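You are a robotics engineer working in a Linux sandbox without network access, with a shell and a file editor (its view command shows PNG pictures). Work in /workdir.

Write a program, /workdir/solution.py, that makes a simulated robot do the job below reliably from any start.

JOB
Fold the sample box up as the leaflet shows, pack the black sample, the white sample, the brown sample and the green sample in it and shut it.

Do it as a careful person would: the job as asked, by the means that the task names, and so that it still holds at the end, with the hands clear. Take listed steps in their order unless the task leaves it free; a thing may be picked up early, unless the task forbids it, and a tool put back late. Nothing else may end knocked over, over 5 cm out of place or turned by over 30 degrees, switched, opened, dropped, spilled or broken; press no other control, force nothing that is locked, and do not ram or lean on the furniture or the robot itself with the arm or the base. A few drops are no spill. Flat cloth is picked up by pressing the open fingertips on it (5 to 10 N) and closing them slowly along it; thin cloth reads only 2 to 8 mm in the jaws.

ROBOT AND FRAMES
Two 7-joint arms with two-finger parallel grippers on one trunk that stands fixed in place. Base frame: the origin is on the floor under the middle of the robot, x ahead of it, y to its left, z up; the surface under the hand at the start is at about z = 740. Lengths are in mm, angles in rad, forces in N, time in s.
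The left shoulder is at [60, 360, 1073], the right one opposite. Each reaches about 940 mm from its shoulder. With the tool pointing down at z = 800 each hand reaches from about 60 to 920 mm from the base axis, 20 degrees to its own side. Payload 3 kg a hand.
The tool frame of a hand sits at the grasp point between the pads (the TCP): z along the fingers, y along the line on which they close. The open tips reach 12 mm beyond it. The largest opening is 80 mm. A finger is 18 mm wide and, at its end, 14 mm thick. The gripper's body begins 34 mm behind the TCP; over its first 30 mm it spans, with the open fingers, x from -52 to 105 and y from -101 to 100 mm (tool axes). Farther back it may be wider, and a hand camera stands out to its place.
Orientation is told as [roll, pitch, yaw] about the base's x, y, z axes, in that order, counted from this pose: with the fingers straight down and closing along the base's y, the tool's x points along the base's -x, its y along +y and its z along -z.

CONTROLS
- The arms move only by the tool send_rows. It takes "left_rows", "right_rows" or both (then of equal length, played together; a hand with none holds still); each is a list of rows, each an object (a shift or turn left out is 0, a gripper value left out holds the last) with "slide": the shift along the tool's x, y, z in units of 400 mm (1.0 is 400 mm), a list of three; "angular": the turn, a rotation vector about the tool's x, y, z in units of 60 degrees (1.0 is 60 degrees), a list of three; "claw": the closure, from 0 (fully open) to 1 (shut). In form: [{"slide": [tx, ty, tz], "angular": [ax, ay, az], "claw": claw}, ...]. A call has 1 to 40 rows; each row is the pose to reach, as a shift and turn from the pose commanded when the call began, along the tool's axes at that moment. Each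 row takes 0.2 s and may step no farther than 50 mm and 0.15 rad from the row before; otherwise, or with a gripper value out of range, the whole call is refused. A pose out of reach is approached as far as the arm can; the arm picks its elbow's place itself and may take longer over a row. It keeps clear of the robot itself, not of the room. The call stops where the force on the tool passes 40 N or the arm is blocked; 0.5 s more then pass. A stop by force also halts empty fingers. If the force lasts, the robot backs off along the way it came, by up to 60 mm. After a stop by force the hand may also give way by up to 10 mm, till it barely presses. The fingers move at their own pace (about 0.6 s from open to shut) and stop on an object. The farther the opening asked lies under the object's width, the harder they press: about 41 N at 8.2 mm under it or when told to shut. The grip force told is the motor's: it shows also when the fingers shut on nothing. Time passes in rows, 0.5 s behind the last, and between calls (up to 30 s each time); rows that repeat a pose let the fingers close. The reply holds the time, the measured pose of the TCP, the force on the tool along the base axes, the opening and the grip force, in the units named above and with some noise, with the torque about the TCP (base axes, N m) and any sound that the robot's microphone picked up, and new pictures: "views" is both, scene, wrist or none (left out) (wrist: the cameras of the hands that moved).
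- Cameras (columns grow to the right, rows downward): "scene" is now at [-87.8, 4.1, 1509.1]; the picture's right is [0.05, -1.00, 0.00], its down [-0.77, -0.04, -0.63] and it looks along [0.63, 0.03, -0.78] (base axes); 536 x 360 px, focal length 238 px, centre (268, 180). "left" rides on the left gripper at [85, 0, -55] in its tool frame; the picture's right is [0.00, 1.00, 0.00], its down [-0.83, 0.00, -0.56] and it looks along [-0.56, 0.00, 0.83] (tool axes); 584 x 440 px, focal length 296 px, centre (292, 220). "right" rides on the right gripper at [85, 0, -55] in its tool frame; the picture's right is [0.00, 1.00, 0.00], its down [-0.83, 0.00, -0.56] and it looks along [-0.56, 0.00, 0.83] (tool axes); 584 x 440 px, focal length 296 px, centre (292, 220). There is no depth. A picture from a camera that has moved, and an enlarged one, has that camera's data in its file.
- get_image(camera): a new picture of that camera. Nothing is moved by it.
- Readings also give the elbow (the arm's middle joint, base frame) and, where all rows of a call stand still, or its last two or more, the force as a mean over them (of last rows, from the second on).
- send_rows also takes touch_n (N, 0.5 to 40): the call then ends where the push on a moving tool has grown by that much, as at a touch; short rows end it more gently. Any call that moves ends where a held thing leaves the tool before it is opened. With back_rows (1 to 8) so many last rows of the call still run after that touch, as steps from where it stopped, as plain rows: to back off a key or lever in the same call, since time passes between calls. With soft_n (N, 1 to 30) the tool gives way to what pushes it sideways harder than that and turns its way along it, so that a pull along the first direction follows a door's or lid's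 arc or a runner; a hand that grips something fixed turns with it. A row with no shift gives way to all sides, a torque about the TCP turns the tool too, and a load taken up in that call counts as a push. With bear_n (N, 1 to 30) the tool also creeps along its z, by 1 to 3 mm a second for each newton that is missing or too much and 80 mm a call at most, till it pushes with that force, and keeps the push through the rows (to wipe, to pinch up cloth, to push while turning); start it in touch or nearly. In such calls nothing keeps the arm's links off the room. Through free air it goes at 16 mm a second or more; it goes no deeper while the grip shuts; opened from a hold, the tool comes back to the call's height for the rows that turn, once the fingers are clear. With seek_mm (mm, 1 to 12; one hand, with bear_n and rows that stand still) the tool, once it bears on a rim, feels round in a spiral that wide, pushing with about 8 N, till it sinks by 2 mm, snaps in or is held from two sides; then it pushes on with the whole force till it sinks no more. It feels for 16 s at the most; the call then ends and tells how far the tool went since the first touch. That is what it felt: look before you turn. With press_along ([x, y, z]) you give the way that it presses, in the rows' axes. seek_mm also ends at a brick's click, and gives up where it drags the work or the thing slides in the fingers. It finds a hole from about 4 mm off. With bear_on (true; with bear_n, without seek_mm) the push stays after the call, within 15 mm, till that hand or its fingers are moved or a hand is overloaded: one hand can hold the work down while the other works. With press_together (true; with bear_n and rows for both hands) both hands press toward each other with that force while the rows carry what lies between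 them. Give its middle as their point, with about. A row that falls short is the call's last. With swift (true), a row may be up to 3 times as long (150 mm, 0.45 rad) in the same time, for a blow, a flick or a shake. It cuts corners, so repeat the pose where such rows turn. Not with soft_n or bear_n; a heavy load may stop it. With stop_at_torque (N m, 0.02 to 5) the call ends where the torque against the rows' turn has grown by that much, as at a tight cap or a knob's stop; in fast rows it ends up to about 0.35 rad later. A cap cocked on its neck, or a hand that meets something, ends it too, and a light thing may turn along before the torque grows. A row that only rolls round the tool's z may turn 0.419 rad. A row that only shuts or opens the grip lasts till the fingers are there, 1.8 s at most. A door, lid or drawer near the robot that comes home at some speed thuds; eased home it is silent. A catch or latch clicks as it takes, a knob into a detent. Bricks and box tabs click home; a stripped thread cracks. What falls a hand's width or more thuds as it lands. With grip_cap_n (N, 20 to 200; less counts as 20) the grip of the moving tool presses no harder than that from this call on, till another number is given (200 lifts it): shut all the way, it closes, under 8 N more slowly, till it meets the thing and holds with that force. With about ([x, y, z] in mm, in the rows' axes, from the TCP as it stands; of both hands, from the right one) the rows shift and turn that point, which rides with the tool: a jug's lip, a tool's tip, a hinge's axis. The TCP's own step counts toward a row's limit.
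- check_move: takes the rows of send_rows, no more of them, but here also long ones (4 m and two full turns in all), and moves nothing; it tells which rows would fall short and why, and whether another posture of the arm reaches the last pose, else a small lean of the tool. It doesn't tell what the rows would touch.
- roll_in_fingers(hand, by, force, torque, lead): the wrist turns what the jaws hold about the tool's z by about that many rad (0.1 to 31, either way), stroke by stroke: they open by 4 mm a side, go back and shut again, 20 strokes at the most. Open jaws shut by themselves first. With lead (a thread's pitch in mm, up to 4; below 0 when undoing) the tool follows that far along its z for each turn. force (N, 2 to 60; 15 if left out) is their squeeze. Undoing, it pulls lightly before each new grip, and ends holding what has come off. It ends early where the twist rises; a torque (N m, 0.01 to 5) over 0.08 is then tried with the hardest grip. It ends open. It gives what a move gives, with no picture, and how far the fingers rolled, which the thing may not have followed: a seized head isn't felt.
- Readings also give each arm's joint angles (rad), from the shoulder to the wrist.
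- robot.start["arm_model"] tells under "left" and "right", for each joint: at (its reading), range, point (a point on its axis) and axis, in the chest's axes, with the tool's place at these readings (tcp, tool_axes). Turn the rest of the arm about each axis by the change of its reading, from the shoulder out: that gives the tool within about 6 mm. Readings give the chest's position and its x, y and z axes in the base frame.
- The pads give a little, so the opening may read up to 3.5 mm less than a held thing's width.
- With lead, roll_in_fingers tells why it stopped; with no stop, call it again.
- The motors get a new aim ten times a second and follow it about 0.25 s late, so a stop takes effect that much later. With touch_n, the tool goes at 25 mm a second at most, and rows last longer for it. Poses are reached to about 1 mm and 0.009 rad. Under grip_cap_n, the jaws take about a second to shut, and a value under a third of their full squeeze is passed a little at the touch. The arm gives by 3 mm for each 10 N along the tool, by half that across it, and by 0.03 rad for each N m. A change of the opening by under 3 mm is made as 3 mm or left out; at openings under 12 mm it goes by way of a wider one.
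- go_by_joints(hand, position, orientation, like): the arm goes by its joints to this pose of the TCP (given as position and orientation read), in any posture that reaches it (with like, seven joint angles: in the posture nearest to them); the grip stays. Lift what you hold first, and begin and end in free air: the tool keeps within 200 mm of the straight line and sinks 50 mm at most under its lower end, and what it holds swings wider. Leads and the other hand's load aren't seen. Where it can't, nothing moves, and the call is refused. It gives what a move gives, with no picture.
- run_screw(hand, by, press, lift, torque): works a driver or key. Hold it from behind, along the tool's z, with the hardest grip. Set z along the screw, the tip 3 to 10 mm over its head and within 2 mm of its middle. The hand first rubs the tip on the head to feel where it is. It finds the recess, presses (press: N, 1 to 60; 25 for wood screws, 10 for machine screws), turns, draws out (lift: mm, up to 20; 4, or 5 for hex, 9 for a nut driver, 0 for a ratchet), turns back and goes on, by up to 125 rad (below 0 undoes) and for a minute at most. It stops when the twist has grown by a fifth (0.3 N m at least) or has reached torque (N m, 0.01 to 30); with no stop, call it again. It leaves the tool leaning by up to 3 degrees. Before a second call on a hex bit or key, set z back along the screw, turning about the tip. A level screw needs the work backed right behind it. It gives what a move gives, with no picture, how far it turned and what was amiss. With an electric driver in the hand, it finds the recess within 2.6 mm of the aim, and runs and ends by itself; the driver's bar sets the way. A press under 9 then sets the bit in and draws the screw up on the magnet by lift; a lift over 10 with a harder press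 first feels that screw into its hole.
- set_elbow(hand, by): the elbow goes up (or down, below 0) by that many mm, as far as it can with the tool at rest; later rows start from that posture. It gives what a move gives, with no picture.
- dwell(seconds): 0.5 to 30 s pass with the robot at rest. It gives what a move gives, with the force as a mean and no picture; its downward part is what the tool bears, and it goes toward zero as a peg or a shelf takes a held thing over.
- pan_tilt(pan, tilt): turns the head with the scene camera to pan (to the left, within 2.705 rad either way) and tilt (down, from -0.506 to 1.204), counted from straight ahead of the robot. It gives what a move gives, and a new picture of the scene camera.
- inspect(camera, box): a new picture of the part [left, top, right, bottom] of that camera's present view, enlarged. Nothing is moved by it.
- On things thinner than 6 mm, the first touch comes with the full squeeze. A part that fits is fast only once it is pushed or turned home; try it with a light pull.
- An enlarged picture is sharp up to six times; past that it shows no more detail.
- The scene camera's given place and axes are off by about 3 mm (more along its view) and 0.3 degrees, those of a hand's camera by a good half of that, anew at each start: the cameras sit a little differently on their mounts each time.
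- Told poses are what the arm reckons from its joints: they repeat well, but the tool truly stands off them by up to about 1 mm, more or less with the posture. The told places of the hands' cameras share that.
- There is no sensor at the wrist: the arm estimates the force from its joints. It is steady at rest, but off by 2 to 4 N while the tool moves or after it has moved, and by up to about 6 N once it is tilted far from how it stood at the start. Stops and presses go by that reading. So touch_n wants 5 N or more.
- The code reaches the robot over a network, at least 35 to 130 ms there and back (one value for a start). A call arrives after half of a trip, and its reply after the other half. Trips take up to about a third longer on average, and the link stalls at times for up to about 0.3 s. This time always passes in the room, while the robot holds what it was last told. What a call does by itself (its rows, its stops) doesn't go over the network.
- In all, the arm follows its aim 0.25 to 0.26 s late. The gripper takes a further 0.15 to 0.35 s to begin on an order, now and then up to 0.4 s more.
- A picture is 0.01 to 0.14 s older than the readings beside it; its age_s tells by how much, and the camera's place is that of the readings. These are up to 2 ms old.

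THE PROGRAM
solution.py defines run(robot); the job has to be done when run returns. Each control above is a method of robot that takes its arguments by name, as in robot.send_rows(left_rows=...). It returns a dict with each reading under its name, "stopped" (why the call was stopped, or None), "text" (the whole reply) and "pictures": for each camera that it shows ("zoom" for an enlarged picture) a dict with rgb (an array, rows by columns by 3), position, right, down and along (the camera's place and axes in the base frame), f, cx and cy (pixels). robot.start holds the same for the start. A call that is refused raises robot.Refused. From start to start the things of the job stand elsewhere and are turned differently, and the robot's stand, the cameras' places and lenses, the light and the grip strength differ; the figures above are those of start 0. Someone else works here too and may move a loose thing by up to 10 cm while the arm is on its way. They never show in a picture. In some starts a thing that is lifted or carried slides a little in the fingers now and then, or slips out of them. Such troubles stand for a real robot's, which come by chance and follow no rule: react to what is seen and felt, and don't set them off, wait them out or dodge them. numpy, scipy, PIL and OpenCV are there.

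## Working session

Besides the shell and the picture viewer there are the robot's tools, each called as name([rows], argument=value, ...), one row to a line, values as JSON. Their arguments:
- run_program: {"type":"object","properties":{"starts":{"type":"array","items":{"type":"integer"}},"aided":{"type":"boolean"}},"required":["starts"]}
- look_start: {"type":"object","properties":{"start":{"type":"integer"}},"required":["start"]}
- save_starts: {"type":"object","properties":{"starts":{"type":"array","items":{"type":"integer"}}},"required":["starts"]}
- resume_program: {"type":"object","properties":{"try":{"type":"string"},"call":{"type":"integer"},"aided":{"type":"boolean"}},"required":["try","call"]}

Start 0 reads:
t: 0.0
left_position: [650.8, 243.6, 976.3]
left_orientation: [0.0, 0.002, 0.002]
left_ft_force: [-0.2, 0.1, 0.1]
left_ft_torque: [0.0, -0.03, 0.01]
left_gripper_width: 80.0
left_finger_force: 0.1
left_joint angles: [0.117, 0.264, 0.082, 1.974, -0.028, 0.906, 0.215]
left_elbow: [220.1, 334.2, 1357.0]
right_position: [590.2, -354.0, 1047.1]
right_orientation: [0.0, 0.0, 0.0]
right_ft_force: [-0.2, 0.1, 0.0]
right_ft_torque: [-0.01, -0.01, 0.01]
right_gripper_width: 80.0
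right_finger_force: 0.0
right_joint angles: [0.023, -0.026, -0.01, 2.166, 0.0, 1.002, 0.012]
right_elbow: [134.1, -358.9, 1391.0]
chest position: [0.0, 0.0, 1073.0]
chest axes: [[1.0, 0.0004, 0.0], [-0.0004, 1.0, 0.0], [0.0, 0.0, 1.0]]
head pan, tilt: [0.054, 0.887]
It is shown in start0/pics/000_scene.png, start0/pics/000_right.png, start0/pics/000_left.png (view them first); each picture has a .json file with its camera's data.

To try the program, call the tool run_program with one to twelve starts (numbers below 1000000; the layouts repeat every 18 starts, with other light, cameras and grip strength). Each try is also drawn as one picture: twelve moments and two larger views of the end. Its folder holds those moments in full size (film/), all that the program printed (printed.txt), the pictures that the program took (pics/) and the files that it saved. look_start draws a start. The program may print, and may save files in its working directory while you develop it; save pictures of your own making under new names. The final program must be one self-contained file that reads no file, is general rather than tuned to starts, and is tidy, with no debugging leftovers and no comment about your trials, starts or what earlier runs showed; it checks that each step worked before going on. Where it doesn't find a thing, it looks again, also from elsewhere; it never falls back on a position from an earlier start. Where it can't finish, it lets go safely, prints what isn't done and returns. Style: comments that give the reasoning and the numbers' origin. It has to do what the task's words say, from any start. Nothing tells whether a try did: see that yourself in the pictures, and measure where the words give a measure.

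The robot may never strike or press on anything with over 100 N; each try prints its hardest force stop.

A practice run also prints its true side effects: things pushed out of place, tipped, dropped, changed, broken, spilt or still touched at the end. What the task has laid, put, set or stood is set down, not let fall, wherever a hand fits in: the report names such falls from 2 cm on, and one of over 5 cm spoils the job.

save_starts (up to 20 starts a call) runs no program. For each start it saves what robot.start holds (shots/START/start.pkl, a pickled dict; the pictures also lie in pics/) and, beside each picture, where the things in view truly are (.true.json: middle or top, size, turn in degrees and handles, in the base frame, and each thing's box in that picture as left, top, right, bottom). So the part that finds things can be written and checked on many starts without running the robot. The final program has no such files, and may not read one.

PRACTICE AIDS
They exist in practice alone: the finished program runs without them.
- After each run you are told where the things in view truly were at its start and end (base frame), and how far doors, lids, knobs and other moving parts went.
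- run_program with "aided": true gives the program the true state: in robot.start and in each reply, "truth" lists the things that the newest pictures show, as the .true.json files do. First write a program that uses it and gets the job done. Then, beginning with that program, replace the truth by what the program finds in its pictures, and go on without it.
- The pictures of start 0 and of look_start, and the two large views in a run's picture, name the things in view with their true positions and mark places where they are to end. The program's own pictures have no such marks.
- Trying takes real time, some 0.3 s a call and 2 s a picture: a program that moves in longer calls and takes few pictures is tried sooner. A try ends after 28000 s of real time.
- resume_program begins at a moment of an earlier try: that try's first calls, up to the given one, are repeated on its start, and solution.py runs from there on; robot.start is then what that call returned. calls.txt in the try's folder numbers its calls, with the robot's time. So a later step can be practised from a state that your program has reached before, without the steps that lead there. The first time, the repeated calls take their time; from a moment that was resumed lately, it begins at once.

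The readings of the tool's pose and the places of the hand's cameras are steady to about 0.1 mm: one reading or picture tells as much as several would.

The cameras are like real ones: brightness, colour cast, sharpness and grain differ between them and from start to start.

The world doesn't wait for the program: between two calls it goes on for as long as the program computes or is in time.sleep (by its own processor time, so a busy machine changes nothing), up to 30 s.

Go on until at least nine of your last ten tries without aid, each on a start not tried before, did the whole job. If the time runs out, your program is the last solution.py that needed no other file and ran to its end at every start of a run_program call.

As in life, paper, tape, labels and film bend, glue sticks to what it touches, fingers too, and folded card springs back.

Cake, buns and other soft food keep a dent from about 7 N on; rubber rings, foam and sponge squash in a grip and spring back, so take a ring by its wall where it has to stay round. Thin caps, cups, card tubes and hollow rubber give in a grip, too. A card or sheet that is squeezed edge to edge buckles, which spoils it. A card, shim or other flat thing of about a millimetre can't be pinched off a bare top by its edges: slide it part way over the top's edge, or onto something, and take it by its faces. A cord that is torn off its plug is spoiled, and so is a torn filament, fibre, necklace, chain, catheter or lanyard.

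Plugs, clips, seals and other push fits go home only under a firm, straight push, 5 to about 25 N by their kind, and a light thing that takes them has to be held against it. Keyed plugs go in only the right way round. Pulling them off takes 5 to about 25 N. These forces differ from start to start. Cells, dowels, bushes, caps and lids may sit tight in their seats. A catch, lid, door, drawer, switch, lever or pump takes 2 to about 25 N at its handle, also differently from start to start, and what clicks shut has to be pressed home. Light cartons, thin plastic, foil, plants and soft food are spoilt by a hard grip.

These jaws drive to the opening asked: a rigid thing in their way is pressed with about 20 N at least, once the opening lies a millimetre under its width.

```bash
cd /workdir; ls -laR . | head -50; cat start0/pics/*.json; nproc; free -g; python3 -c "import cv2, numpy, scipy; print(cv2.__version__, numpy.__version__, scipy.__version__)"
```

```text
.:
total 16
drwxr-xr-x  4 agent agent 4096 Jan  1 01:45 .
drwxr-xr-x 22 root  root  4096 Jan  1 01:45 ..
drwxr-xr-x  2 agent agent 4096 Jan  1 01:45 pics
drwxr-xr-x  3 agent agent 4096 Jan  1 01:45 start0

./pics:
total 8
drwxr-xr-x 2 agent agent 4096 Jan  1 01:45 .
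drwxr-xr-x 4 agent agent 4096 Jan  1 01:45 ..

./start0:
total 12
drwxr-xr-x 3 agent agent 4096 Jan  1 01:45 .
drwxr-xr-x 4 agent agent 4096 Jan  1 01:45 ..
drwxr-xr-x 2 agent agent 4096 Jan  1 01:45 pics

./start0/pics:
total 1020
drwxr-xr-x 2 agent agent   4096 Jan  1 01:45 .
drwxr-xr-x 3 agent agent   4096 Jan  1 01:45 ..
-rw-r--r-- 1 agent agent    194 Jan  1  1970 000_left.json
-rw-r--r-- 1 agent agent 373478 Jan  1  1970 000_left.png
-rw-r--r-- 1 agent agent    196 Jan  1  1970 000_right.json
-rw-r--r-- 1 agent agent 309334 Jan  1  1970 000_right.png
-rw-r--r-- 1 agent agent    191 Jan  1  1970 000_scene.json
-rw-r--r-- 1 agent agent 333871 Jan  1  1970 000_scene.png
{"position": [566.3, 242.5, 1030.7], "right": [-0.0018, 1.0, -0.0004], "down": [0.8287, 0.0018, 0.5597], "along": [0.5597, 0.0007, -0.8287], "f": 296.3, "cx": 292.0, "cy": 220.0, "age_s": 0.046}{"position": [504.4, -354.6, 1102.1], "right": [-0.0008, 1.0, -0.0014], "down": [0.8276, 0.0014, 0.5612], "along": [0.5612, -0.0006, -0.8276], "f": 296.3, "cx": 292.0, "cy": 220.0, "age_s": 0.034}{"position": [-87.8, 4.1, 1509.1], "right": [0.0548, -0.9985, 0.0], "down": [-0.7738, -0.0425, -0.632], "along": [0.631, 0.0346, -0.775], "f": 237.5, "cx": 268.0, "cy": 180.0, "age_s": 0.044}2
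               total        used        free      shared  buff/cache   available
Mem:               3           0           3           0           0           3
Swap:              0           0           0
4.12.0 2.3.5 1.16.1
```

View /workdir/start0/pics/000_scene.png

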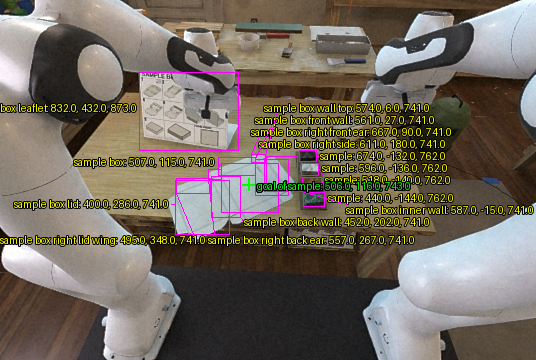

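View /workdir/start0/pics/000_left.png

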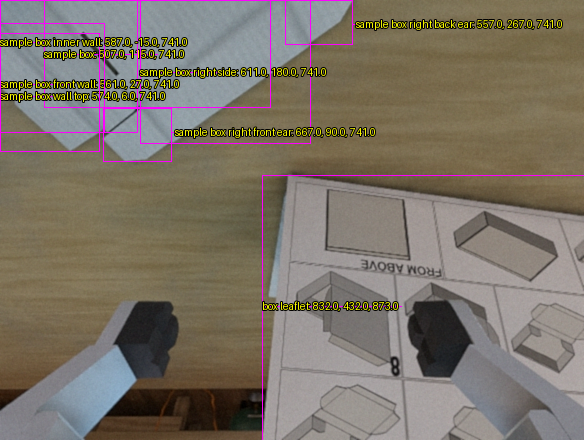

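View /workdir/start0/pics/000_right.png

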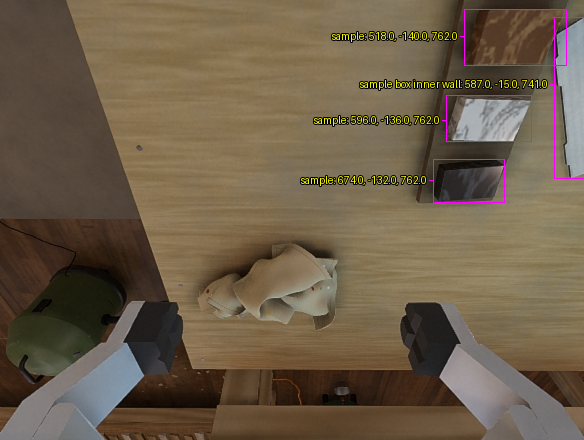

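save_starts(starts=[0,1,2,3,4,5,6,7,8,9,10,11,12,13,14,15,16,17])

```text
shots/0: start.pkl, pics/000_scene.true.json, pics/000_right.true.json, pics/000_left.true.json
shots/1: start.pkl, pics/000_scene.true.json, pics/000_right.true.json, pics/000_left.true.json
shots/2: start.pkl, pics/000_scene.true.json, pics/000_right.true.json, pics/000_left.true.json
shots/3: start.pkl, pics/000_scene.true.json, pics/000_right.true.json, pics/000_left.true.json
shots/4: start.pkl, pics/000_scene.true.json, pics/000_right.true.json, pics/000_left.true.json
shots/5: start.pkl, pics/000_scene.true.json, pics/000_right.true.json, pics/000_left.true.json
shots/6: start.pkl, pics/000_scene.true.json, pics/000_right.true.json, pics/000_left.true.json
shots/7: start.pkl, pics/000_scene.true.json, pics/000_right.true.json, pics/000_left.true.json
shots/8: start.pkl, pics/000_scene.true.json, pics/000_right.true.json, pics/000_left.true.json
shots/9: start.pkl, pics/000_scene.true.json, pics/000_right.true.json, pics/000_left.true.json
shots/10: start.pkl, pics/000_scene.true.json, pics/000_right.true.json, pics/000_left.true.json
shots/11: start.pkl, pics/000_scene.true.json, pics/000_right.true.json, pics/000_left.true.json
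shots/12: start.pkl, pics/000_scene.true.json, pics/000_right.true.json, pics/000_left.true.json
shots/13: start.pkl, pics/000_scene.true.json, pics/000_right.true.json, pics/000_left.true.json
shots/14: start.pkl, pics/000_scene.true.json, pics/000_right.true.json, pics/000_left.true.json
shots/15: start.pkl, pics/000_scene.true.json, pics/000_right.true.json, pics/000_left.true.json
shots/16: start.pkl, pics/000_scene.true.json, pics/000_right.true.json, pics/000_left.true.json
shots/17: start.pkl, pics/000_scene.true.json, pics/000_right.true.json, pics/000_left.true.json
```

look_start(start=1)

```text
t: 0.0
left_position: [481.4, 60.1, 1041.7]
left_orientation: [0.0, 0.0, 0.0]
left_ft_force: [0.1, 0.0, -0.1]
left_ft_torque: [0.0, -0.01, 0.01]
left_gripper_width: 80.1
left_finger_force: 0.1
left_joint angles: [0.508, -0.058, 0.11, 2.217, 0.007, 0.983, 0.613]
left_elbow: [110.9, 321.1, 1392.9]
right_position: [420.2, -416.9, 998.6]
right_orientation: [-0.001, 0.0, 0.002]
right_ft_force: [0.1, 0.1, 0.2]
right_ft_torque: [0.0, 0.01, 0.0]
right_gripper_width: 80.1
right_finger_force: 0.0
right_joint angles: [-0.157, -0.469, 0.002, 2.745, 0.0, 0.864, -0.159]
right_elbow: [-8.0, -348.9, 1392.1]
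chest position: [0.2, -0.1, 1073.0]
chest axes: [[1.0, 0.0004, 0.0], [-0.0004, 1.0, 0.0], [0.0, 0.0, 1.0]]
head pan, tilt: [-0.183, 0.906]
pictures: runs/002_start1/pics/000_scene.png, runs/002_start1/pics/000_right.png, runs/002_start1/pics/000_left.png
```

```bash
cd /workdir; ls shots/0 shots/0/pics; cat shots/0/pics/*.true.json; python3 -c "
import pickle
s=pickle.load(open('shots/0/start.pkl','rb'))
for k,v in s.items():
    if k!='pictures': print(k,':',v)
"
```

```text
shots/0:
pics
start.pkl

shots/0/pics:
000_left.json
000_left.png
000_left.true.json
000_right.json
000_right.png
000_right.true.json
000_scene.json
000_scene.png
000_scene.true.json
{"time_s": 0.0, "things": [{"name": "sample box", "centre": [507.0, 115.0, 741.0], "size": [203.0, 163.0, 3.0], "yaw": 32.0, "tilt": 0, "foot_top_z": [740.0, 743.0], "box": [44, 0, 270, 107]}, {"name": "sample", "centre": [674.0, -132.0, 762.0], "size": [70.0, 45.0, 20.0], "yaw": 96.0, "tilt": 0, "foot_top_z": [752.0, 772.0]}, {"name": "sample box inside", "top": [506.0, 116.0, 743.0], "size": [176.0, 126.0], "yaw": 32.0}, {"name": "sample", "centre": [596.0, -136.0, 762.0], "size": [70.0, 45.0, 20.0], "yaw": 89.0, "tilt": 0, "foot_top_z": [752.0, 772.0]}, {"name": "sample", "centre": [518.0, -140.0, 762.0], "size": [70.0, 45.0, 20.0], "yaw": 91.0, "tilt": 0, "foot_top_z": [752.0, 772.0]}, {"name": "sample", "centre": [440.0, -144.0, 762.0], "size": [70.0, 45.0, 20.0], "yaw": 98.0, "tilt": 0, "foot_top_z": [752.0, 772.0]}, {"name": "sample box right side", "centre": [611.0, 180.0, 741.0], "moves": "turns", "axis": [0.53, -0.85, 0.0], "pivot": [593.0, 168.0, 741.0], "now": 0.0, "shut_open": [90.0, 0.0], "box": [140, 0, 310, 143]}, {"name": "sample box right back ear", "centre": [557.0, 267.0, 741.0], "handles": [[544.0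, 280.0, 741.0]], "moves": "turns", "axis": [0.85, 0.53, 0.0], "pivot": [570.0, 246.0, 741.0], "now": 0.0, "shut_open": [90.0, 0.0], "box": [285, 0, 352, 44]}, {"name": "sample box right front ear", "centre": [667.0, 90.0, 741.0], "handles": [[674.0, 70.0, 741.0]], "moves": "turns", "axis": [-0.85, -0.53, 0.0], "pivot": [653.0, 114.0, 741.0], "now": -0.0, "shut_open": [90.0, 0.0], "box": [103, 108, 171, 161]}, {"name": "box leaflet", "centre": [832.0, 432.0, 873.0], "size": [420.0, 193.0, 265.0], "yaw": -99.0, "tilt": 0, "foot_top_z": [740.0, 1005.0], "box": [262, 175, 584, 440]}, {"name": "sample box right lid wing", "centre": [495.0, 348.0, 741.0], "handles": [[499.0, 361.0, 741.0]], "moves": "turns", "axis": [0.53, -0.85, 0.0], "pivot": [483.0, 337.0, 741.0], "now": 0.0, "shut_open": [90.0, 0.0]}, {"name": "sample box back wall", "centre": [452.0, 202.0, 741.0], "moves": "turns", "axis": [0.85, 0.53, 0.0], "pivot": [463.0, 184.0, 741.0], "now": -0.0, "shut_open": [90.0, 0.0]}, {"name": "sample box front wall", "centre": [561.0, 27.0, 741.0], "moves": "turns", "axis": [-0.85, -0.53, 0.0], "pivot": [550.0, 45.0, 741.0], "now": -0.0, "shut_open": [90.0, 0.0], "box": [0, 0, 137, 132]}, {"name": "sample box wall top", "centre": [574.0, 6.0, 741.0], "moves": "turns", "axis": [-0.85, -0.53, 0.0], "pivot": [572.0, 9.0, 741.0], "now": -0.0, "shut_open": [90.0, 0.0], "box": [0, 23, 104, 132]}, {"name": "sample box lid", "centre": [400.0, 286.0, 741.0], "moves": "turns", "axis": [0.85, 0.53, 0.0], "pivot": [441.0, 220.0, 741.0], "now": -0.0, "shut_open": [90.0, 0.0]}, {"name": "sample box inner wall", "centre": [587.0, -15.0, 741.0], "handles": [[594.0, -26.0, 741.0]], "moves": "turns", "axis": [-0.85, -0.53, 0.0], "pivot": [576.0, 3.0, 741.0], "now": -0.0, "shut_open": [90.0, 0.0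], "box": [0, 33, 99, 151]}]}{"time_s": 0.0, "things": [{"name": "sample box", "centre": [507.0, 115.0, 741.0], "size": [203.0, 163.0, 3.0], "yaw": 32.0, "tilt": 0, "foot_top_z": [740.0, 743.0]}, {"name": "sample", "centre": [674.0, -132.0, 762.0], "size": [70.0, 45.0, 20.0], "yaw": 96.0, "tilt": 0, "foot_top_z": [752.0, 772.0], "box": [433, 159, 504, 202]}, {"name": "sample box inside", "top": [506.0, 116.0, 743.0], "size": [176.0, 126.0], "yaw": 32.0}, {"name": "sample", "centre": [596.0, -136.0, 762.0], "size": [70.0, 45.0, 20.0], "yaw": 89.0, "tilt": 0, "foot_top_z": [752.0, 772.0], "box": [446, 95, 531, 141]}, {"name": "sample", "centre": [518.0, -140.0, 762.0], "size": [70.0, 45.0, 20.0], "yaw": 91.0, "tilt": 0, "foot_top_z": [752.0, 772.0], "box": [464, 9, 566, 65]}, {"name": "sample", "centre": [440.0, -144.0, 762.0], "size": [70.0, 45.0, 20.0], "yaw": 98.0, "tilt": 0, "foot_top_z": [752.0, 772.0]}, {"name": "sample box right side", "centre": [611.0, 180.0, 741.0], "moves": "turns", "axis": [0.53, -0.85, 0.0], "pivot": [593.0, 168.0, 741.0], "now": 0.0, "shut_open": [90.0, 0.0]}, {"name": "sample box right back ear", "centre": [557.0, 267.0, 741.0], "handles": [[544.0, 280.0, 741.0]], "moves": "turns", "axis": [0.85, 0.53, 0.0], "pivot": [570.0, 246.0, 741.0], "now": 0.0, "shut_open": [90.0, 0.0]}, {"name": "sample box right front ear", "centre": [667.0, 90.0, 741.0], "handles": [[674.0, 70.0, 741.0]], "moves": "turns", "axis": [-0.85, -0.53, 0.0], "pivot": [653.0, 114.0, 741.0], "now": -0.0, "shut_open": [90.0, 0.0]}, {"name": "box leaflet", "centre": [832.0, 432.0, 873.0], "size": [420.0, 193.0, 265.0], "yaw": -99.0, "tilt": 0, "foot_top_z": [740.0, 1005.0]}, {"name": "sample box right lid wing", "centre": [495.0, 348.0, 741.0], "handles": [[499.0, 361.0, 741.0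]], "moves": "turns", "axis": [0.53, -0.85, 0.0], "pivot": [483.0, 337.0, 741.0], "now": 0.0, "shut_open": [90.0, 0.0]}, {"name": "sample box back wall", "centre": [452.0, 202.0, 741.0], "moves": "turns", "axis": [0.85, 0.53, 0.0], "pivot": [463.0, 184.0, 741.0], "now": -0.0, "shut_open": [90.0, 0.0]}, {"name": "sample box front wall", "centre": [561.0, 27.0, 741.0], "moves": "turns", "axis": [-0.85, -0.53, 0.0], "pivot": [550.0, 45.0, 741.0], "now": -0.0, "shut_open": [90.0, 0.0]}, {"name": "sample box wall top", "centre": [574.0, 6.0, 741.0], "moves": "turns", "axis": [-0.85, -0.53, 0.0], "pivot": [572.0, 9.0, 741.0], "now": -0.0, "shut_open": [90.0, 0.0]}, {"name": "sample box lid", "centre": [400.0, 286.0, 741.0], "moves": "turns", "axis": [0.85, 0.53, 0.0], "pivot": [441.0, 220.0, 741.0], "now": -0.0, "shut_open": [90.0, 0.0]}, {"name": "sample box inner wall", "centre": [587.0, -15.0, 741.0], "handles": [[594.0, -26.0, 741.0]], "moves": "turns", "axis": [-0.85, -0.53, 0.0], "pivot": [576.0, 3.0, 741.0], "now": -0.0, "shut_open": [90.0, 0.0], "box": [554, 17, 584, 178]}]}{"time_s": 0.0, "things": [{"name": "sample box", "centre": [507.0, 115.0, 741.0], "size": [203.0, 163.0, 3.0], "yaw": 32.0, "tilt": 0, "foot_top_z": [740.0, 743.0], "box": [221, 163, 278, 212]}, {"name": "sample", "centre": [674.0, -132.0, 762.0], "size": [70.0, 45.0, 20.0], "yaw": 96.0, "tilt": 0, "foot_top_z": [752.0, 772.0], "box": [299, 150, 316, 161]}, {"name": "sample box inside", "top": [506.0, 116.0, 743.0], "size": [176.0, 126.0], "yaw": 32.0}, {"name": "sample", "centre": [596.0, -136.0, 762.0], "size": [70.0, 45.0, 20.0], "yaw": 89.0, "tilt": 0, "foot_top_z": [752.0, 772.0], "box": [301, 163, 318, 175]}, {"name": "sample", "centre": [518.0, -140.0, 762.0], "size": [70.0, 45.0, 20.0], "yaw":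 91.0, "tilt": 0, "foot_top_z": [752.0, 772.0], "box": [302, 177, 321, 189]}, {"name": "sample", "centre": [440.0, -144.0, 762.0], "size": [70.0, 45.0, 20.0], "yaw": 98.0, "tilt": 0, "foot_top_z": [752.0, 772.0], "box": [303, 192, 324, 206]}, {"name": "sample box right side", "centre": [611.0, 180.0, 741.0], "moves": "turns", "axis": [0.53, -0.85, 0.0], "pivot": [593.0, 168.0, 741.0], "now": 0.0, "shut_open": [90.0, 0.0], "box": [218, 157, 255, 175]}, {"name": "sample box right back ear", "centre": [557.0, 267.0, 741.0], "handles": [[544.0, 280.0, 741.0]], "moves": "turns", "axis": [0.85, 0.53, 0.0], "pivot": [570.0, 246.0, 741.0], "now": 0.0, "shut_open": [90.0, 0.0], "box": [208, 169, 221, 179]}, {"name": "sample box right front ear", "centre": [667.0, 90.0, 741.0], "handles": [[674.0, 70.0, 741.0]], "moves": "turns", "axis": [-0.85, -0.53, 0.0], "pivot": [653.0, 114.0, 741.0], "now": -0.0, "shut_open": [90.0, 0.0], "box": [251, 154, 265, 162]}, {"name": "box leaflet", "centre": [832.0, 432.0, 873.0], "size": [420.0, 193.0, 265.0], "yaw": -99.0, "tilt": 0, "foot_top_z": [740.0, 1005.0], "box": [139, 72, 238, 150]}, {"name": "sample box right lid wing", "centre": [495.0, 348.0, 741.0], "handles": [[499.0, 361.0, 741.0]], "moves": "turns", "axis": [0.53, -0.85, 0.0], "pivot": [483.0, 337.0, 741.0], "now": 0.0, "shut_open": [90.0, 0.0], "box": [176, 178, 210, 193]}, {"name": "sample box back wall", "centre": [452.0, 202.0, 741.0], "moves": "turns", "axis": [0.85, 0.53, 0.0], "pivot": [463.0, 184.0, 741.0], "now": -0.0, "shut_open": [90.0, 0.0], "box": [211, 176, 240, 217]}, {"name": "sample box front wall", "centre": [561.0, 27.0, 741.0], "moves": "turns", "axis": [-0.85, -0.53, 0.0], "pivot": [550.0, 45.0, 741.0], "now": -0.0, "shut_open": [90.0, 0.0], "box": [255, 159,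 288, 195]}, {"name": "sample box wall top", "centre": [574.0, 6.0, 741.0], "moves": "turns", "axis": [-0.85, -0.53, 0.0], "pivot": [572.0, 9.0, 741.0], "now": -0.0, "shut_open": [90.0, 0.0], "box": [264, 159, 288, 191]}, {"name": "sample box lid", "centre": [400.0, 286.0, 741.0], "moves": "turns", "axis": [0.85, 0.53, 0.0], "pivot": [441.0, 220.0, 741.0], "now": -0.0, "shut_open": [90.0, 0.0], "box": [175, 180, 229, 234]}, {"name": "sample box inner wall", "centre": [587.0, -15.0, 741.0], "handles": [[594.0, -26.0, 741.0]], "moves": "turns", "axis": [-0.85, -0.53, 0.0], "pivot": [576.0, 3.0, 741.0], "now": -0.0, "shut_open": [90.0, 0.0], "box": [266, 156, 297, 190]}]}stopped : None
text : t: 0.0
left_position: [650.8, 243.6, 976.3]
left_orientation: [0.0, 0.002, 0.002]
left_ft_force: [-0.2, 0.1, 0.1]
left_ft_torque: [0.0, -0.03, 0.01]
left_gripper_width: 80.0
left_finger_force: 0.1
left_joint angles: [0.117, 0.264, 0.082, 1.974, -0.028, 0.906, 0.215]
left_elbow: [220.1, 334.2, 1357.0]
right_position: [590.2, -354.0, 1047.1]
right_orientation: [0.0, 0.0, 0.0]
right_ft_force: [-0.2, 0.1, 0.0]
right_ft_torque: [-0.01, -0.01, 0.01]
right_gripper_width: 80.0
right_finger_force: 0.0
right_joint angles: [0.023, -0.026, -0.01, 2.166, 0.0, 1.002, 0.012]
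right_elbow: [134.1, -358.9, 1391.0]
chest position: [0.0, 0.0, 1073.0]
chest axes: [[1.0, 0.0004, 0.0], [-0.0004, 1.0, 0.0], [0.0, 0.0, 1.0]]
head pan, tilt: [0.054, 0.887]
t : 0.0
left_position : [650.8, 243.6, 976.3]
left_orientation : [0.0, 0.002, 0.002]
left_ft_force : [-0.2, 0.1, 0.1]
left_ft_torque : [0.0, -0.03, 0.01]
left_gripper_width : 80.0
left_finger_force : 0.1
left_joint angles : [0.117, 0.264, 0.082, 1.974, -0.028, 0.906, 0.215]
left_elbow : [220.1, 334.2, 1357.0]
right_position : [590.2, -354.0, 1047.1]
right_orientation : [0.0, 0.0, 0.0]
right_ft_force : [-0.2, 0.1, 0.0]
right_ft_torque : [-0.01, -0.01, 0.01]
right_gripper_width : 80.0
right_finger_force : 0.0
right_joint angles : [0.023, -0.026, -0.01, 2.166, 0.0, 1.002, 0.012]
right_elbow : [134.1, -358.9, 1391.0]
chest position : [0.0, 0.0, 1073.0]
chest axes : [[1.0, 0.0004, 0.0], [-0.0004, 1.0, 0.0], [0.0, 0.0, 1.0]]
head pan, tilt : [0.054, 0.887]
arm_model : {'left': {'at': [0.11711, 0.26442, 0.08186, 1.97467, -0.02705, 0.90565, 0.2145], 'range': [[-2.86234, 2.86234], [-1.72788, 1.72788], [-2.86234, 2.86234], [0.10472, 3.03687], [-2.86234, 2.86234], [-0.57596, 3.12414], [-3.64774, 2.07694]], 'point': [[60.0, 360.0, 0.0], [60.0, 360.0, 0.0], [142.0, 350.4, 305.0], [220.0, 334.4, 283.5], [565.2, 262.0, 110.7], [565.2, 262.0, 110.7], [651.0, 243.5, 3.5]], 'axis': [[0.0, 0.0, -1.0], [0.1168, 0.9932, 0.0], [-0.2595, 0.0305, -0.9653], [0.1948, 0.9806, -0.0214], [-0.7678, 0.166, 0.6188], [0.2113, 0.9774, -0.0001], [0.0019, -0.0003, 1.0]], 'slides': [False, False, False, False, False, False, False], 'tcp': [650.9, 243.5, -96.5], 'tool_axes': [[-1.0, -0.0015, 0.0019], [-0.0015, 1.0, 0.0003], [-0.0019, 0.0003, -1.0]]}, 'right': {'at': [0.02199, -0.02653, -0.01082, 2.16543, -0.0007, 1.00252, 0.01134], 'range':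 [[-2.86234, 2.86234], [-1.72788, 1.72788], [-2.86234, 2.86234], [0.10472, 3.03687], [-2.86234, 2.86234], [-0.57596, 3.12414], [-3.64774, 2.07694]], 'point': [[60.0, -360.0, 0.0], [60.0, -360.0, 0.0], [51.6, -360.2, 315.9], [134.1, -359.3, 318.1], [502.1, -355.1, 181.0], [502.1, -355.1, 181.0], [590.1, -354.1, 74.0]], 'axis': [[0.0, 0.0, 1.0], [-0.0221, 0.9998, 0.0], [-0.0265, -0.0006, 0.9997], [-0.0112, 0.9999, 0.0003], [0.8428, 0.0096, -0.5381], [-0.0115, 0.9999, -0.0003], [0.0, -0.0003, -1.0]], 'slides': [False, False, False, False, False, False, False], 'tcp': [590.1, -354.1, -26.0], 'tool_axes': [[-1.0, -0.0001, 0.0], [-0.0001, 1.0, -0.0003], [0.0, -0.0003, -1.0]]}}
```

View /workdir/runs/002_start1/pics/000_scene.png

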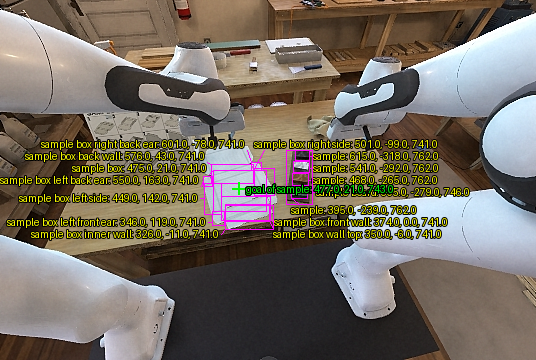

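```bash
cd /workdir; cat > ov.py <<'E'
import pickle, json, numpy as np, cv2
ims=[]
for s in range(18):
    st=pickle.load(open(f'shots/{s}/start.pkl','rb'))
    th={}
    sm=[]
    for c in ['scene','left','right']:
        for t in json.load(open(f'shots/{s}/pics/000_{c}.true.json'))['things']:
            if t['name']=='sample':
                if t['centre'] not in [x['centre'] for x in sm]: sm.append(t)
            else: th[t['name']]=t
    print(s,'box',th['sample box']['centre'],th['sample box']['size'],th['sample box']['yaw'],'inside',th.get('sample box inside',{}).get('size'),th.get('sample box inside',{}).get('yaw'), 'lid',th.get('sample box lid',{}).get('centre'))
    print('    samples',[(x['centre'],x['yaw']) for x in sm], sm[0]['size'])
    print('    others',[(k,v.get('centre'),v.get('size'),v.get('yaw')) for k,v in th.items() if not k.startswith('sample box')])
    print('    ', st['left_position'], st['right_position'], st['pictures']['scene']['position'], st['pictures']['scene']['f'],st['pictures']['left']['f'])
    im=st['pictures']['scene']['rgb'].copy()
    cv2.putText(im,str(s),(5,25),0,0.8,(255,255,0),2)
    ims.append(im)
for k in range(3):
    g=np.vstack([np.hstack(ims[k*6+i*3:k*6+i*3+3]) for i in range(2)])
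    cv2.imwrite(f'pics/ov{k}.png',g[...,::-1])
E
python3 ov.py
```

```text
0 box [507.0, 115.0, 741.0] [203.0, 163.0, 3.0] 32.0 inside [176.0, 126.0] 32.0 lid [400.0, 286.0, 741.0]
    samples [([674.0, -132.0, 762.0], 96.0), ([596.0, -136.0, 762.0], 89.0), ([518.0, -140.0, 762.0], 91.0), ([440.0, -144.0, 762.0], 98.0)] [70.0, 45.0, 20.0]
    others [('box leaflet', [832.0, 432.0, 873.0], [420.0, 193.0, 265.0], -99.0)]
     [650.8, 243.6, 976.3] [590.2, -354.0, 1047.1] [ -87.8    4.1 1509.1] 237.5 296.3
1 box [475.0, 21.0, 741.0] [203.0, 163.0, 3.0] -78.0 inside [176.0, 126.0] -78.0 lid None
    samples [([615.0, -318.0, 762.0], 73.0), ([541.0, -292.0, 762.0], 66.0), ([468.0, -265.0, 762.0], 68.0), ([395.0, -239.0, 762.0], 75.0)] [70.0, 45.0, 20.0]
    others [('sample board', [505.0, -279.0, 746.0], [100.0, 310.0, 12.0], 70.0)]
     [481.4, 60.1, 1041.7] [420.2, -416.9, 998.6] [ -90.1  -13.7 1507.6] 204.4 296.3
2 box [479.0, 182.0, 741.0] [203.0, 163.0, 3.0] -101.0 inside [176.0, 126.0] -101.0 lid [677.0, 142.0, 741.0]
    samples [([340.0, -150.0, 762.0], -81.0), ([417.0, -143.0, 762.0], -88.0), ([495.0, -135.0, 762.0], -86.0), ([573.0, -128.0, 762.0], -79.0)] [70.0, 45.0, 20.0]
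    others []
     [578.8, 286.2, 1003.8] [561.2, -261.7, 1078.4] [ -93.2    8.4 1502.8] 243.2 296.3
3 box [504.0, 85.0, 741.0] [203.0, 163.0, 3.0] -96.0 inside [176.0, 126.0] -96.0 lid [704.0, 65.0, 741.0]
    samples [([681.0, -192.0, 762.0], 82.0), ([605.0, -178.0, 762.0], 75.0), ([528.0, -163.0, 762.0], 77.0), ([452.0, -148.0, 762.0], 84.0)] [70.0, 45.0, 20.0]
    others [('sample board', [567.0, -170.0, 746.0], [100.0, 310.0, 12.0], 79.0)]
     [579.9, 168.3, 1016.3] [455.0, -294.3, 1002.6] [ -88.8   -9.5 1508.3] 216.0 296.3
4 box [528.0, 37.0, 741.0] [203.0, 163.0, 3.0] -85.0 inside [176.0, 126.0] -85.0 lid None
    samples [([778.0, -335.0, 762.0], 60.0), ([712.0, -292.0, 762.0], 53.0), ([647.0, -250.0, 762.0], 55.0), ([581.0, -207.0, 762.0], 62.0)] [70.0, 45.0, 20.0]
    others [('sample board', [679.0, -271.0, 746.0], [100.0, 310.0, 12.0], 57.0)]
     [480.9, 66.4, 1041.7] [436.0, -354.3, 983.0] [-8.6300e+01 -1.1000e+00  1.5112e+03] 240.7 296.3
5 box [479.0, 236.0, 741.0] [203.0, 163.0, 3.0] -106.0 inside [176.0, 126.0] -106.0 lid None
    samples [([294.0, -75.0, 762.0], -68.0), ([368.0, -50.0, 762.0], -75.0), ([442.0, -25.0, 762.0], -73.0), ([516.0, 0.0, 762.0], -66.0)] [70.0, 45.0, 20.0]
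    others [('sample board', [405.0, -38.0, 746.0], [100.0, 310.0, 12.0], -71.0)]
     [442.0, 310.1, 1016.5] [589.2, -146.9, 1008.1] [ -93.5    5.7 1502. ] 248.0 296.3
6 box [568.0, 156.0, 741.0] [203.0, 163.0, 3.0] -97.0 inside [176.0, 126.0] -97.0 lid None
    samples [([471.0, -169.0, 762.0], -76.0), ([548.0, -153.0, 762.0], -83.0), ([624.0, -138.0, 762.0], -81.0), ([701.0, -123.0, 762.0], -74.0)] [70.0, 45.0, 20.0]
    others [('sample board', [586.0, -146.0, 746.0], [100.0, 310.0, 12.0], -79.0)]
     [521.2, 263.5, 1026.1] [464.9, -242.3, 1030.3] [ -86.7    4.6 1510.8] 269.4 296.3
7 box [602.0, 211.0, 741.0] [203.0, 163.0, 3.0] -92.0 inside [176.0, 126.0] -92.0 lid None
    samples [([648.0, -4.0, 762.0], 128.0), ([584.0, -49.0, 762.0], 121.0), ([520.0, -93.0, 762.0], 123.0), ([456.0, -138.0, 762.0], 130.0)] [70.0, 45.0, 20.0]
    others [('sample board', [552.0, -71.0, 746.0], [100.0, 310.0, 12.0], 125.0)]
     [581.4, 239.4, 1045.5] [485.0, -201.7, 1055.4] [ -88.4   12.  1509.5] 275.3 296.3
8 box [525.0, 168.0, 741.0] [203.0, 163.0, 3.0] -84.0 inside [176.0, 126.0] -84.0 lid None
    samples [([606.0, -26.0, 762.0], 102.0), ([529.0, -39.0, 762.0], 95.0), ([452.0, -51.0, 762.0], 97.0), ([374.0, -63.0, 762.0], 104.0)] [70.0, 45.0, 20.0]
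    others [('sample board', [490.0, -45.0, 746.0], [100.0, 310.0, 12.0], 99.0)]
     [553.8, 323.6, 1074.1] [603.2, -148.8, 1040.0] [ -93.5   18.  1504.4] 231.0 296.3
9 box [544.0, 128.0, 741.0] [203.0, 163.0, 3.0] -74.0 inside [176.0, 126.0] -74.0 lid [737.0, 183.0, 741.0]
    samples [([562.0, -83.0, 762.0], -112.0), ([633.0, -116.0, 762.0], -120.0), ([703.0, -150.0, 762.0], -118.0), ([774.0, -183.0, 762.0], -110.0)] [70.0, 45.0, 20.0]
    others [('sample board', [668.0, -133.0, 746.0], [100.0, 310.0, 12.0], -115.0), ('box leaflet', [750.0, 542.0, 873.0], [420.0, 193.0, 265.0], -101.0)]
     [628.8, 279.9, 977.3] [638.0, -261.1, 1043.3] [ -85.4    7.1 1513.1] 255.4 296.3
10 box [567.0, 161.0, 741.0] [203.0, 163.0, 3.0] -87.0 inside [176.0, 126.0] -87.0 lid [768.0, 170.0, 741.0]
    samples [([600.0, -70.0, 762.0], -96.0), ([678.0, -82.0, 762.0], -103.0), ([755.0, -94.0, 762.0], -101.0), ([832.0, -106.0, 762.0], -94.0)] [70.0, 45.0, 20.0]
    others [('box leaflet', [801.0, 545.0, 873.0], [420.0, 193.0, 265.0], -78.0)]
     [616.0, 305.6, 1037.3] [497.8, -239.2, 1035.6] [ -82.9    3.9 1516.7] 254.6 296.3
11 box [594.0, 144.0, 741.0] [203.0, 163.0, 3.0] -67.0 inside [176.0, 126.0] -67.0 lid None
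    samples [([674.0, -75.0, 762.0], 98.0), ([596.0, -82.0, 762.0], 91.0), ([518.0, -88.0, 762.0], 93.0), ([440.0, -95.0, 762.0], 100.0)] [70.0, 45.0, 20.0]
    others [('sample board', [557.0, -85.0, 746.0], [100.0, 310.0, 12.0], 95.0)]
     [499.1, 167.6, 1018.1] [514.4, -216.2, 1071.3] [ -86.8    5.3 1510.7] 209.5 296.3
12 box [401.0, -12.0, 741.0] [203.0, 163.0, 3.0] -84.0 inside [176.0, 126.0] -84.0 lid None
    samples [([394.0, -269.0, 762.0], -78.0), ([471.0, -257.0, 762.0], -85.0), ([548.0, -245.0, 762.0], -83.0), ([625.0, -233.0, 762.0], -76.0)] [70.0, 45.0, 20.0]
    others [('sample board', [510.0, -251.0, 746.0], [100.0, 310.0, 12.0], -81.0)]
     [408.6, 38.6, 1045.6] [451.5, -342.3, 973.0] [ -90.3  -10.8 1506.7] 235.3 296.3
13 box [498.0, 56.0, 741.0] [203.0, 163.0, 3.0] -88.0 inside [176.0, 126.0] -88.0 lid [699.0, 65.0, 741.0]
    samples [([594.0, -215.0, 762.0], 83.0), ([517.0, -201.0, 762.0], 76.0), ([441.0, -187.0, 762.0], 78.0), ([364.0, -173.0, 762.0], 85.0)] [70.0, 45.0, 20.0]
    others [('box leaflet', [757.0, 466.0, 873.0], [420.0, 193.0, 265.0], -100.0)]
     [637.1, 200.5, 985.2] [564.4, -401.9, 1081.3] [ -91.8    3.4 1503.9] 260.5 296.3
14 box [504.0, 33.0, 741.0] [203.0, 163.0, 3.0] -96.0 inside [176.0, 126.0] -96.0 lid None
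    samples [([448.0, -221.0, 762.0], -91.0), ([526.0, -227.0, 762.0], -98.0), ([604.0, -233.0, 762.0], -96.0), ([681.0, -239.0, 762.0], -89.0)] [70.0, 45.0, 20.0]
    others [('sample board', [565.0, -230.0, 746.0], [100.0, 310.0, 12.0], -94.0)]
     [409.5, 35.0, 1053.5] [519.2, -425.7, 981.9] [ -87.9  -13.3 1510.5] 264.2 296.3
15 box [459.0, 91.0, 741.0] [203.0, 163.0, 3.0] -112.0 inside [176.0, 126.0] -112.0 lid [646.0, 17.0, 741.0]
    samples [([587.0, -217.0, 762.0], 87.0), ([510.0, -209.0, 762.0], 80.0), ([432.0, -200.0, 762.0], 82.0), ([354.0, -192.0, 762.0], 89.0)] [70.0, 45.0, 20.0]
    others [('sample board', [471.0, -205.0, 746.0], [100.0, 310.0, 12.0], 84.0)]
     [650.9, 152.2, 973.3] [417.4, -319.7, 1013.8] [ -92.8    3.8 1502.7] 205.5 296.3
16 box [426.0, 20.0, 741.0] [203.0, 163.0, 3.0] -92.0 inside [176.0, 126.0] -92.0 lid [627.0, 14.0, 741.0]
    samples [([435.0, -222.0, 762.0], -98.0), ([512.0, -236.0, 762.0], -105.0), ([589.0, -250.0, 762.0], -103.0), ([665.0, -265.0, 762.0], -96.0)] [70.0, 45.0, 20.0]
    others [('sample board', [550.0, -243.0, 746.0], [100.0, 310.0, 12.0], -101.0), ('box leaflet', [741.0, 409.0, 873.0], [420.0, 193.0, 265.0], -82.0)]
     [659.6, 123.4, 1075.4] [391.3, -353.8, 1011.1] [ -90.9  -17.  1507.4] 207.1 296.3
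17 box [443.0, 110.0, 741.0] [203.0, 163.0, 3.0] -98.0 inside [176.0, 126.0] -98.0 lid [642.0, 80.0, 741.0]
    samples [([751.0, -164.0, 762.0], 78.0), ([676.0, -145.0, 762.0], 71.0), ([600.0, -125.0, 762.0], 73.0), ([525.0, -105.0, 762.0], 80.0)] [70.0, 45.0, 20.0]
    others [('sample board', [638.0, -135.0, 746.0], [100.0, 310.0, 12.0], 75.0), ('box leaflet', [723.0, 500.0, 873.0], [420.0, 193.0, 265.0], -87.0)]
     [576.8, 238.8, 1025.8] [460.3, -228.3, 999.8] [ -88.6    7.6 1508.4] 241.1 296.3
```

View /workdir/pics/ov0.png

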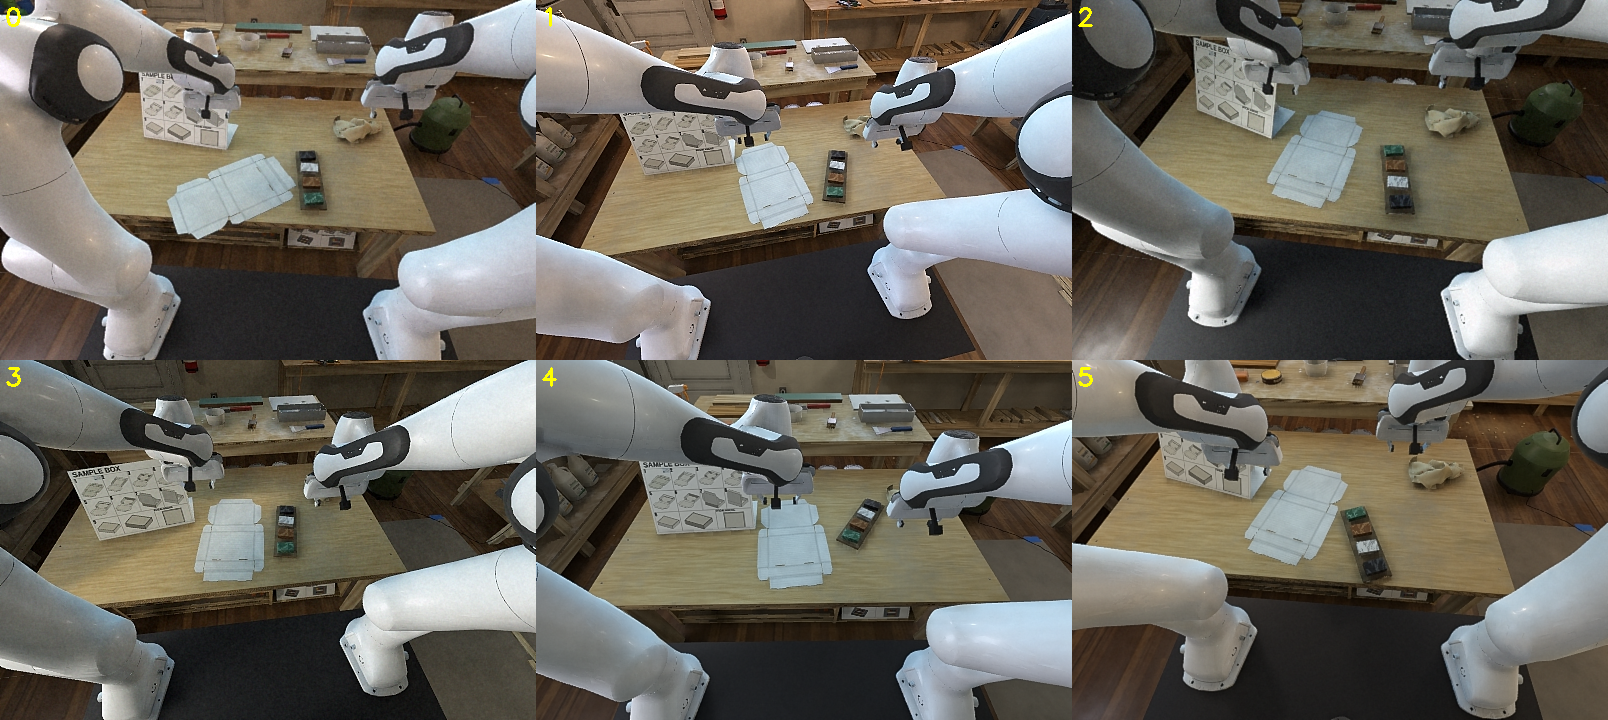

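View /workdir/pics/ov1.png

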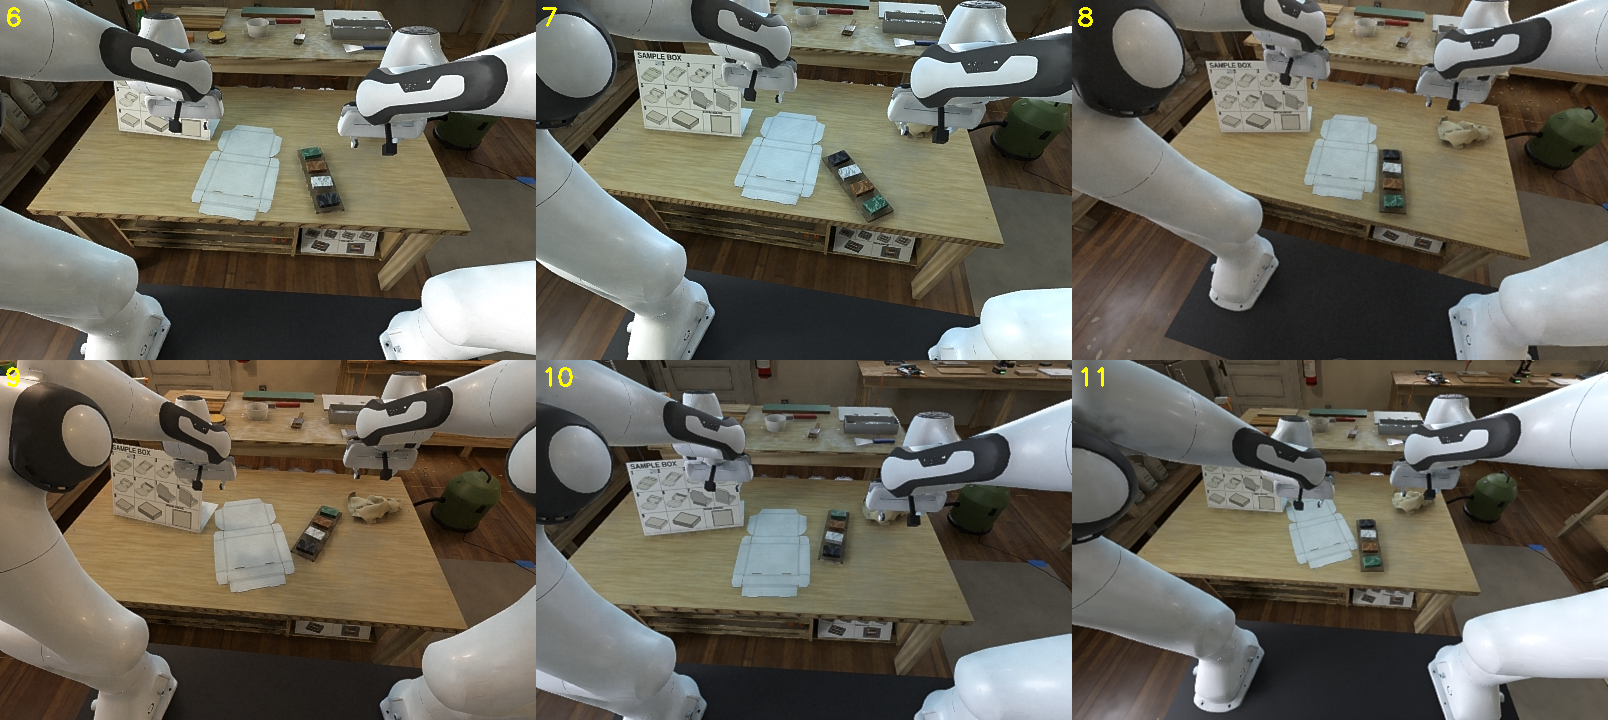

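View /workdir/pics/ov2.png

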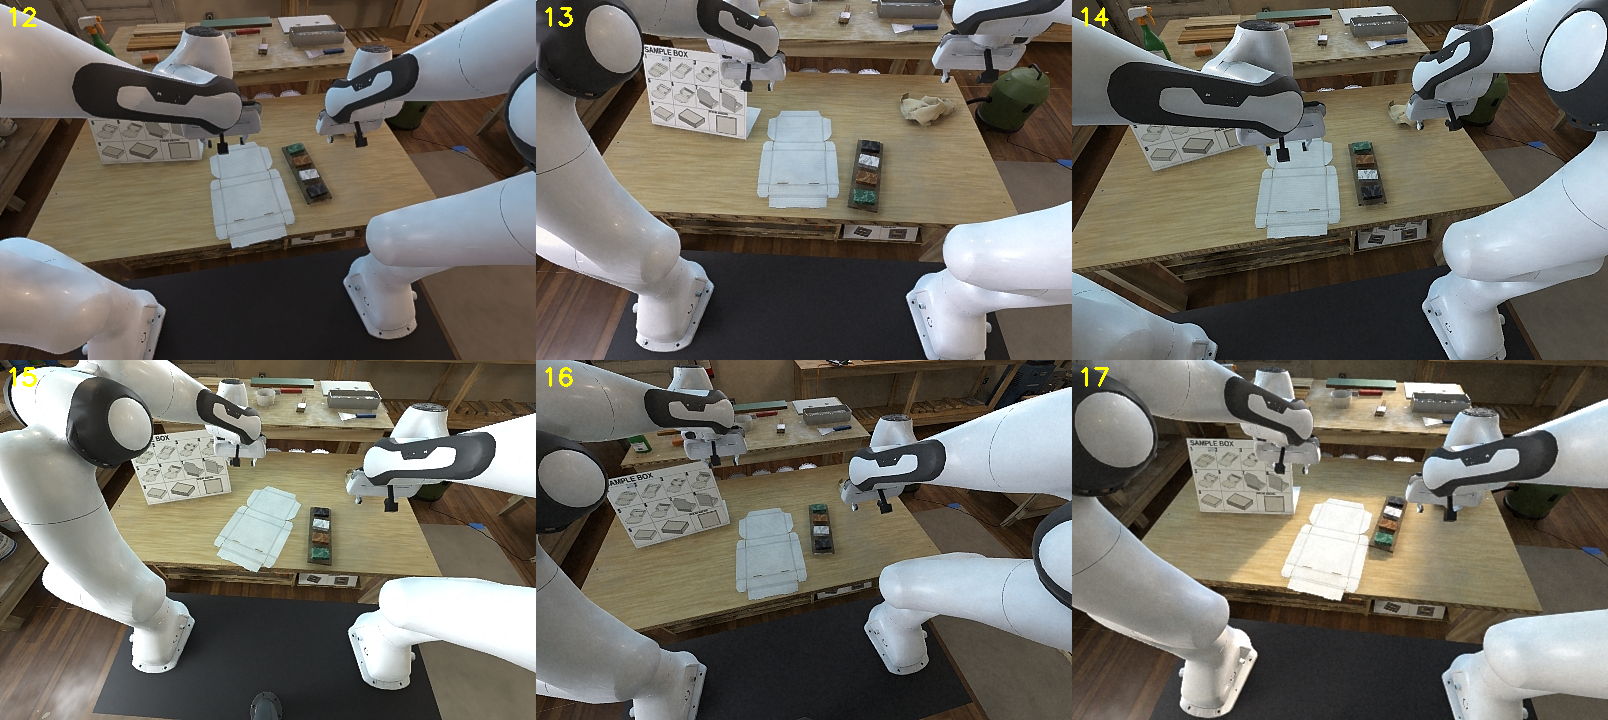

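```bash
cd /workdir; cat > solution.py <<'E'
import numpy as np, cv2, json
from scipy.spatial.transform import Rotation as Rot
def save(p,name):
    cv2.imwrite(name+'.png',p['rgb'][...,::-1])
def run(robot):
    s=robot.start
    print(json.dumps(s.get('truth')))
    r=robot.inspect(camera='scene',box=[90,45,215,140])
    print(r['text'], r.keys())
    r=robot.inspect(camera='scene',box=[95,50,155,95])
    r=robot.inspect(camera='scene',box=[150,50,210,95])
    r=robot.inspect(camera='scene',box=[95,80,155,125])
    r=robot.inspect(camera='scene',box=[150,80,210,125])
    r=robot.inspect(camera='scene',box=[170,100,370,230])
    r=robot.get_image(camera='left')
    print(json.dumps(r.get('truth')))
E
```

```text
(no output)
```

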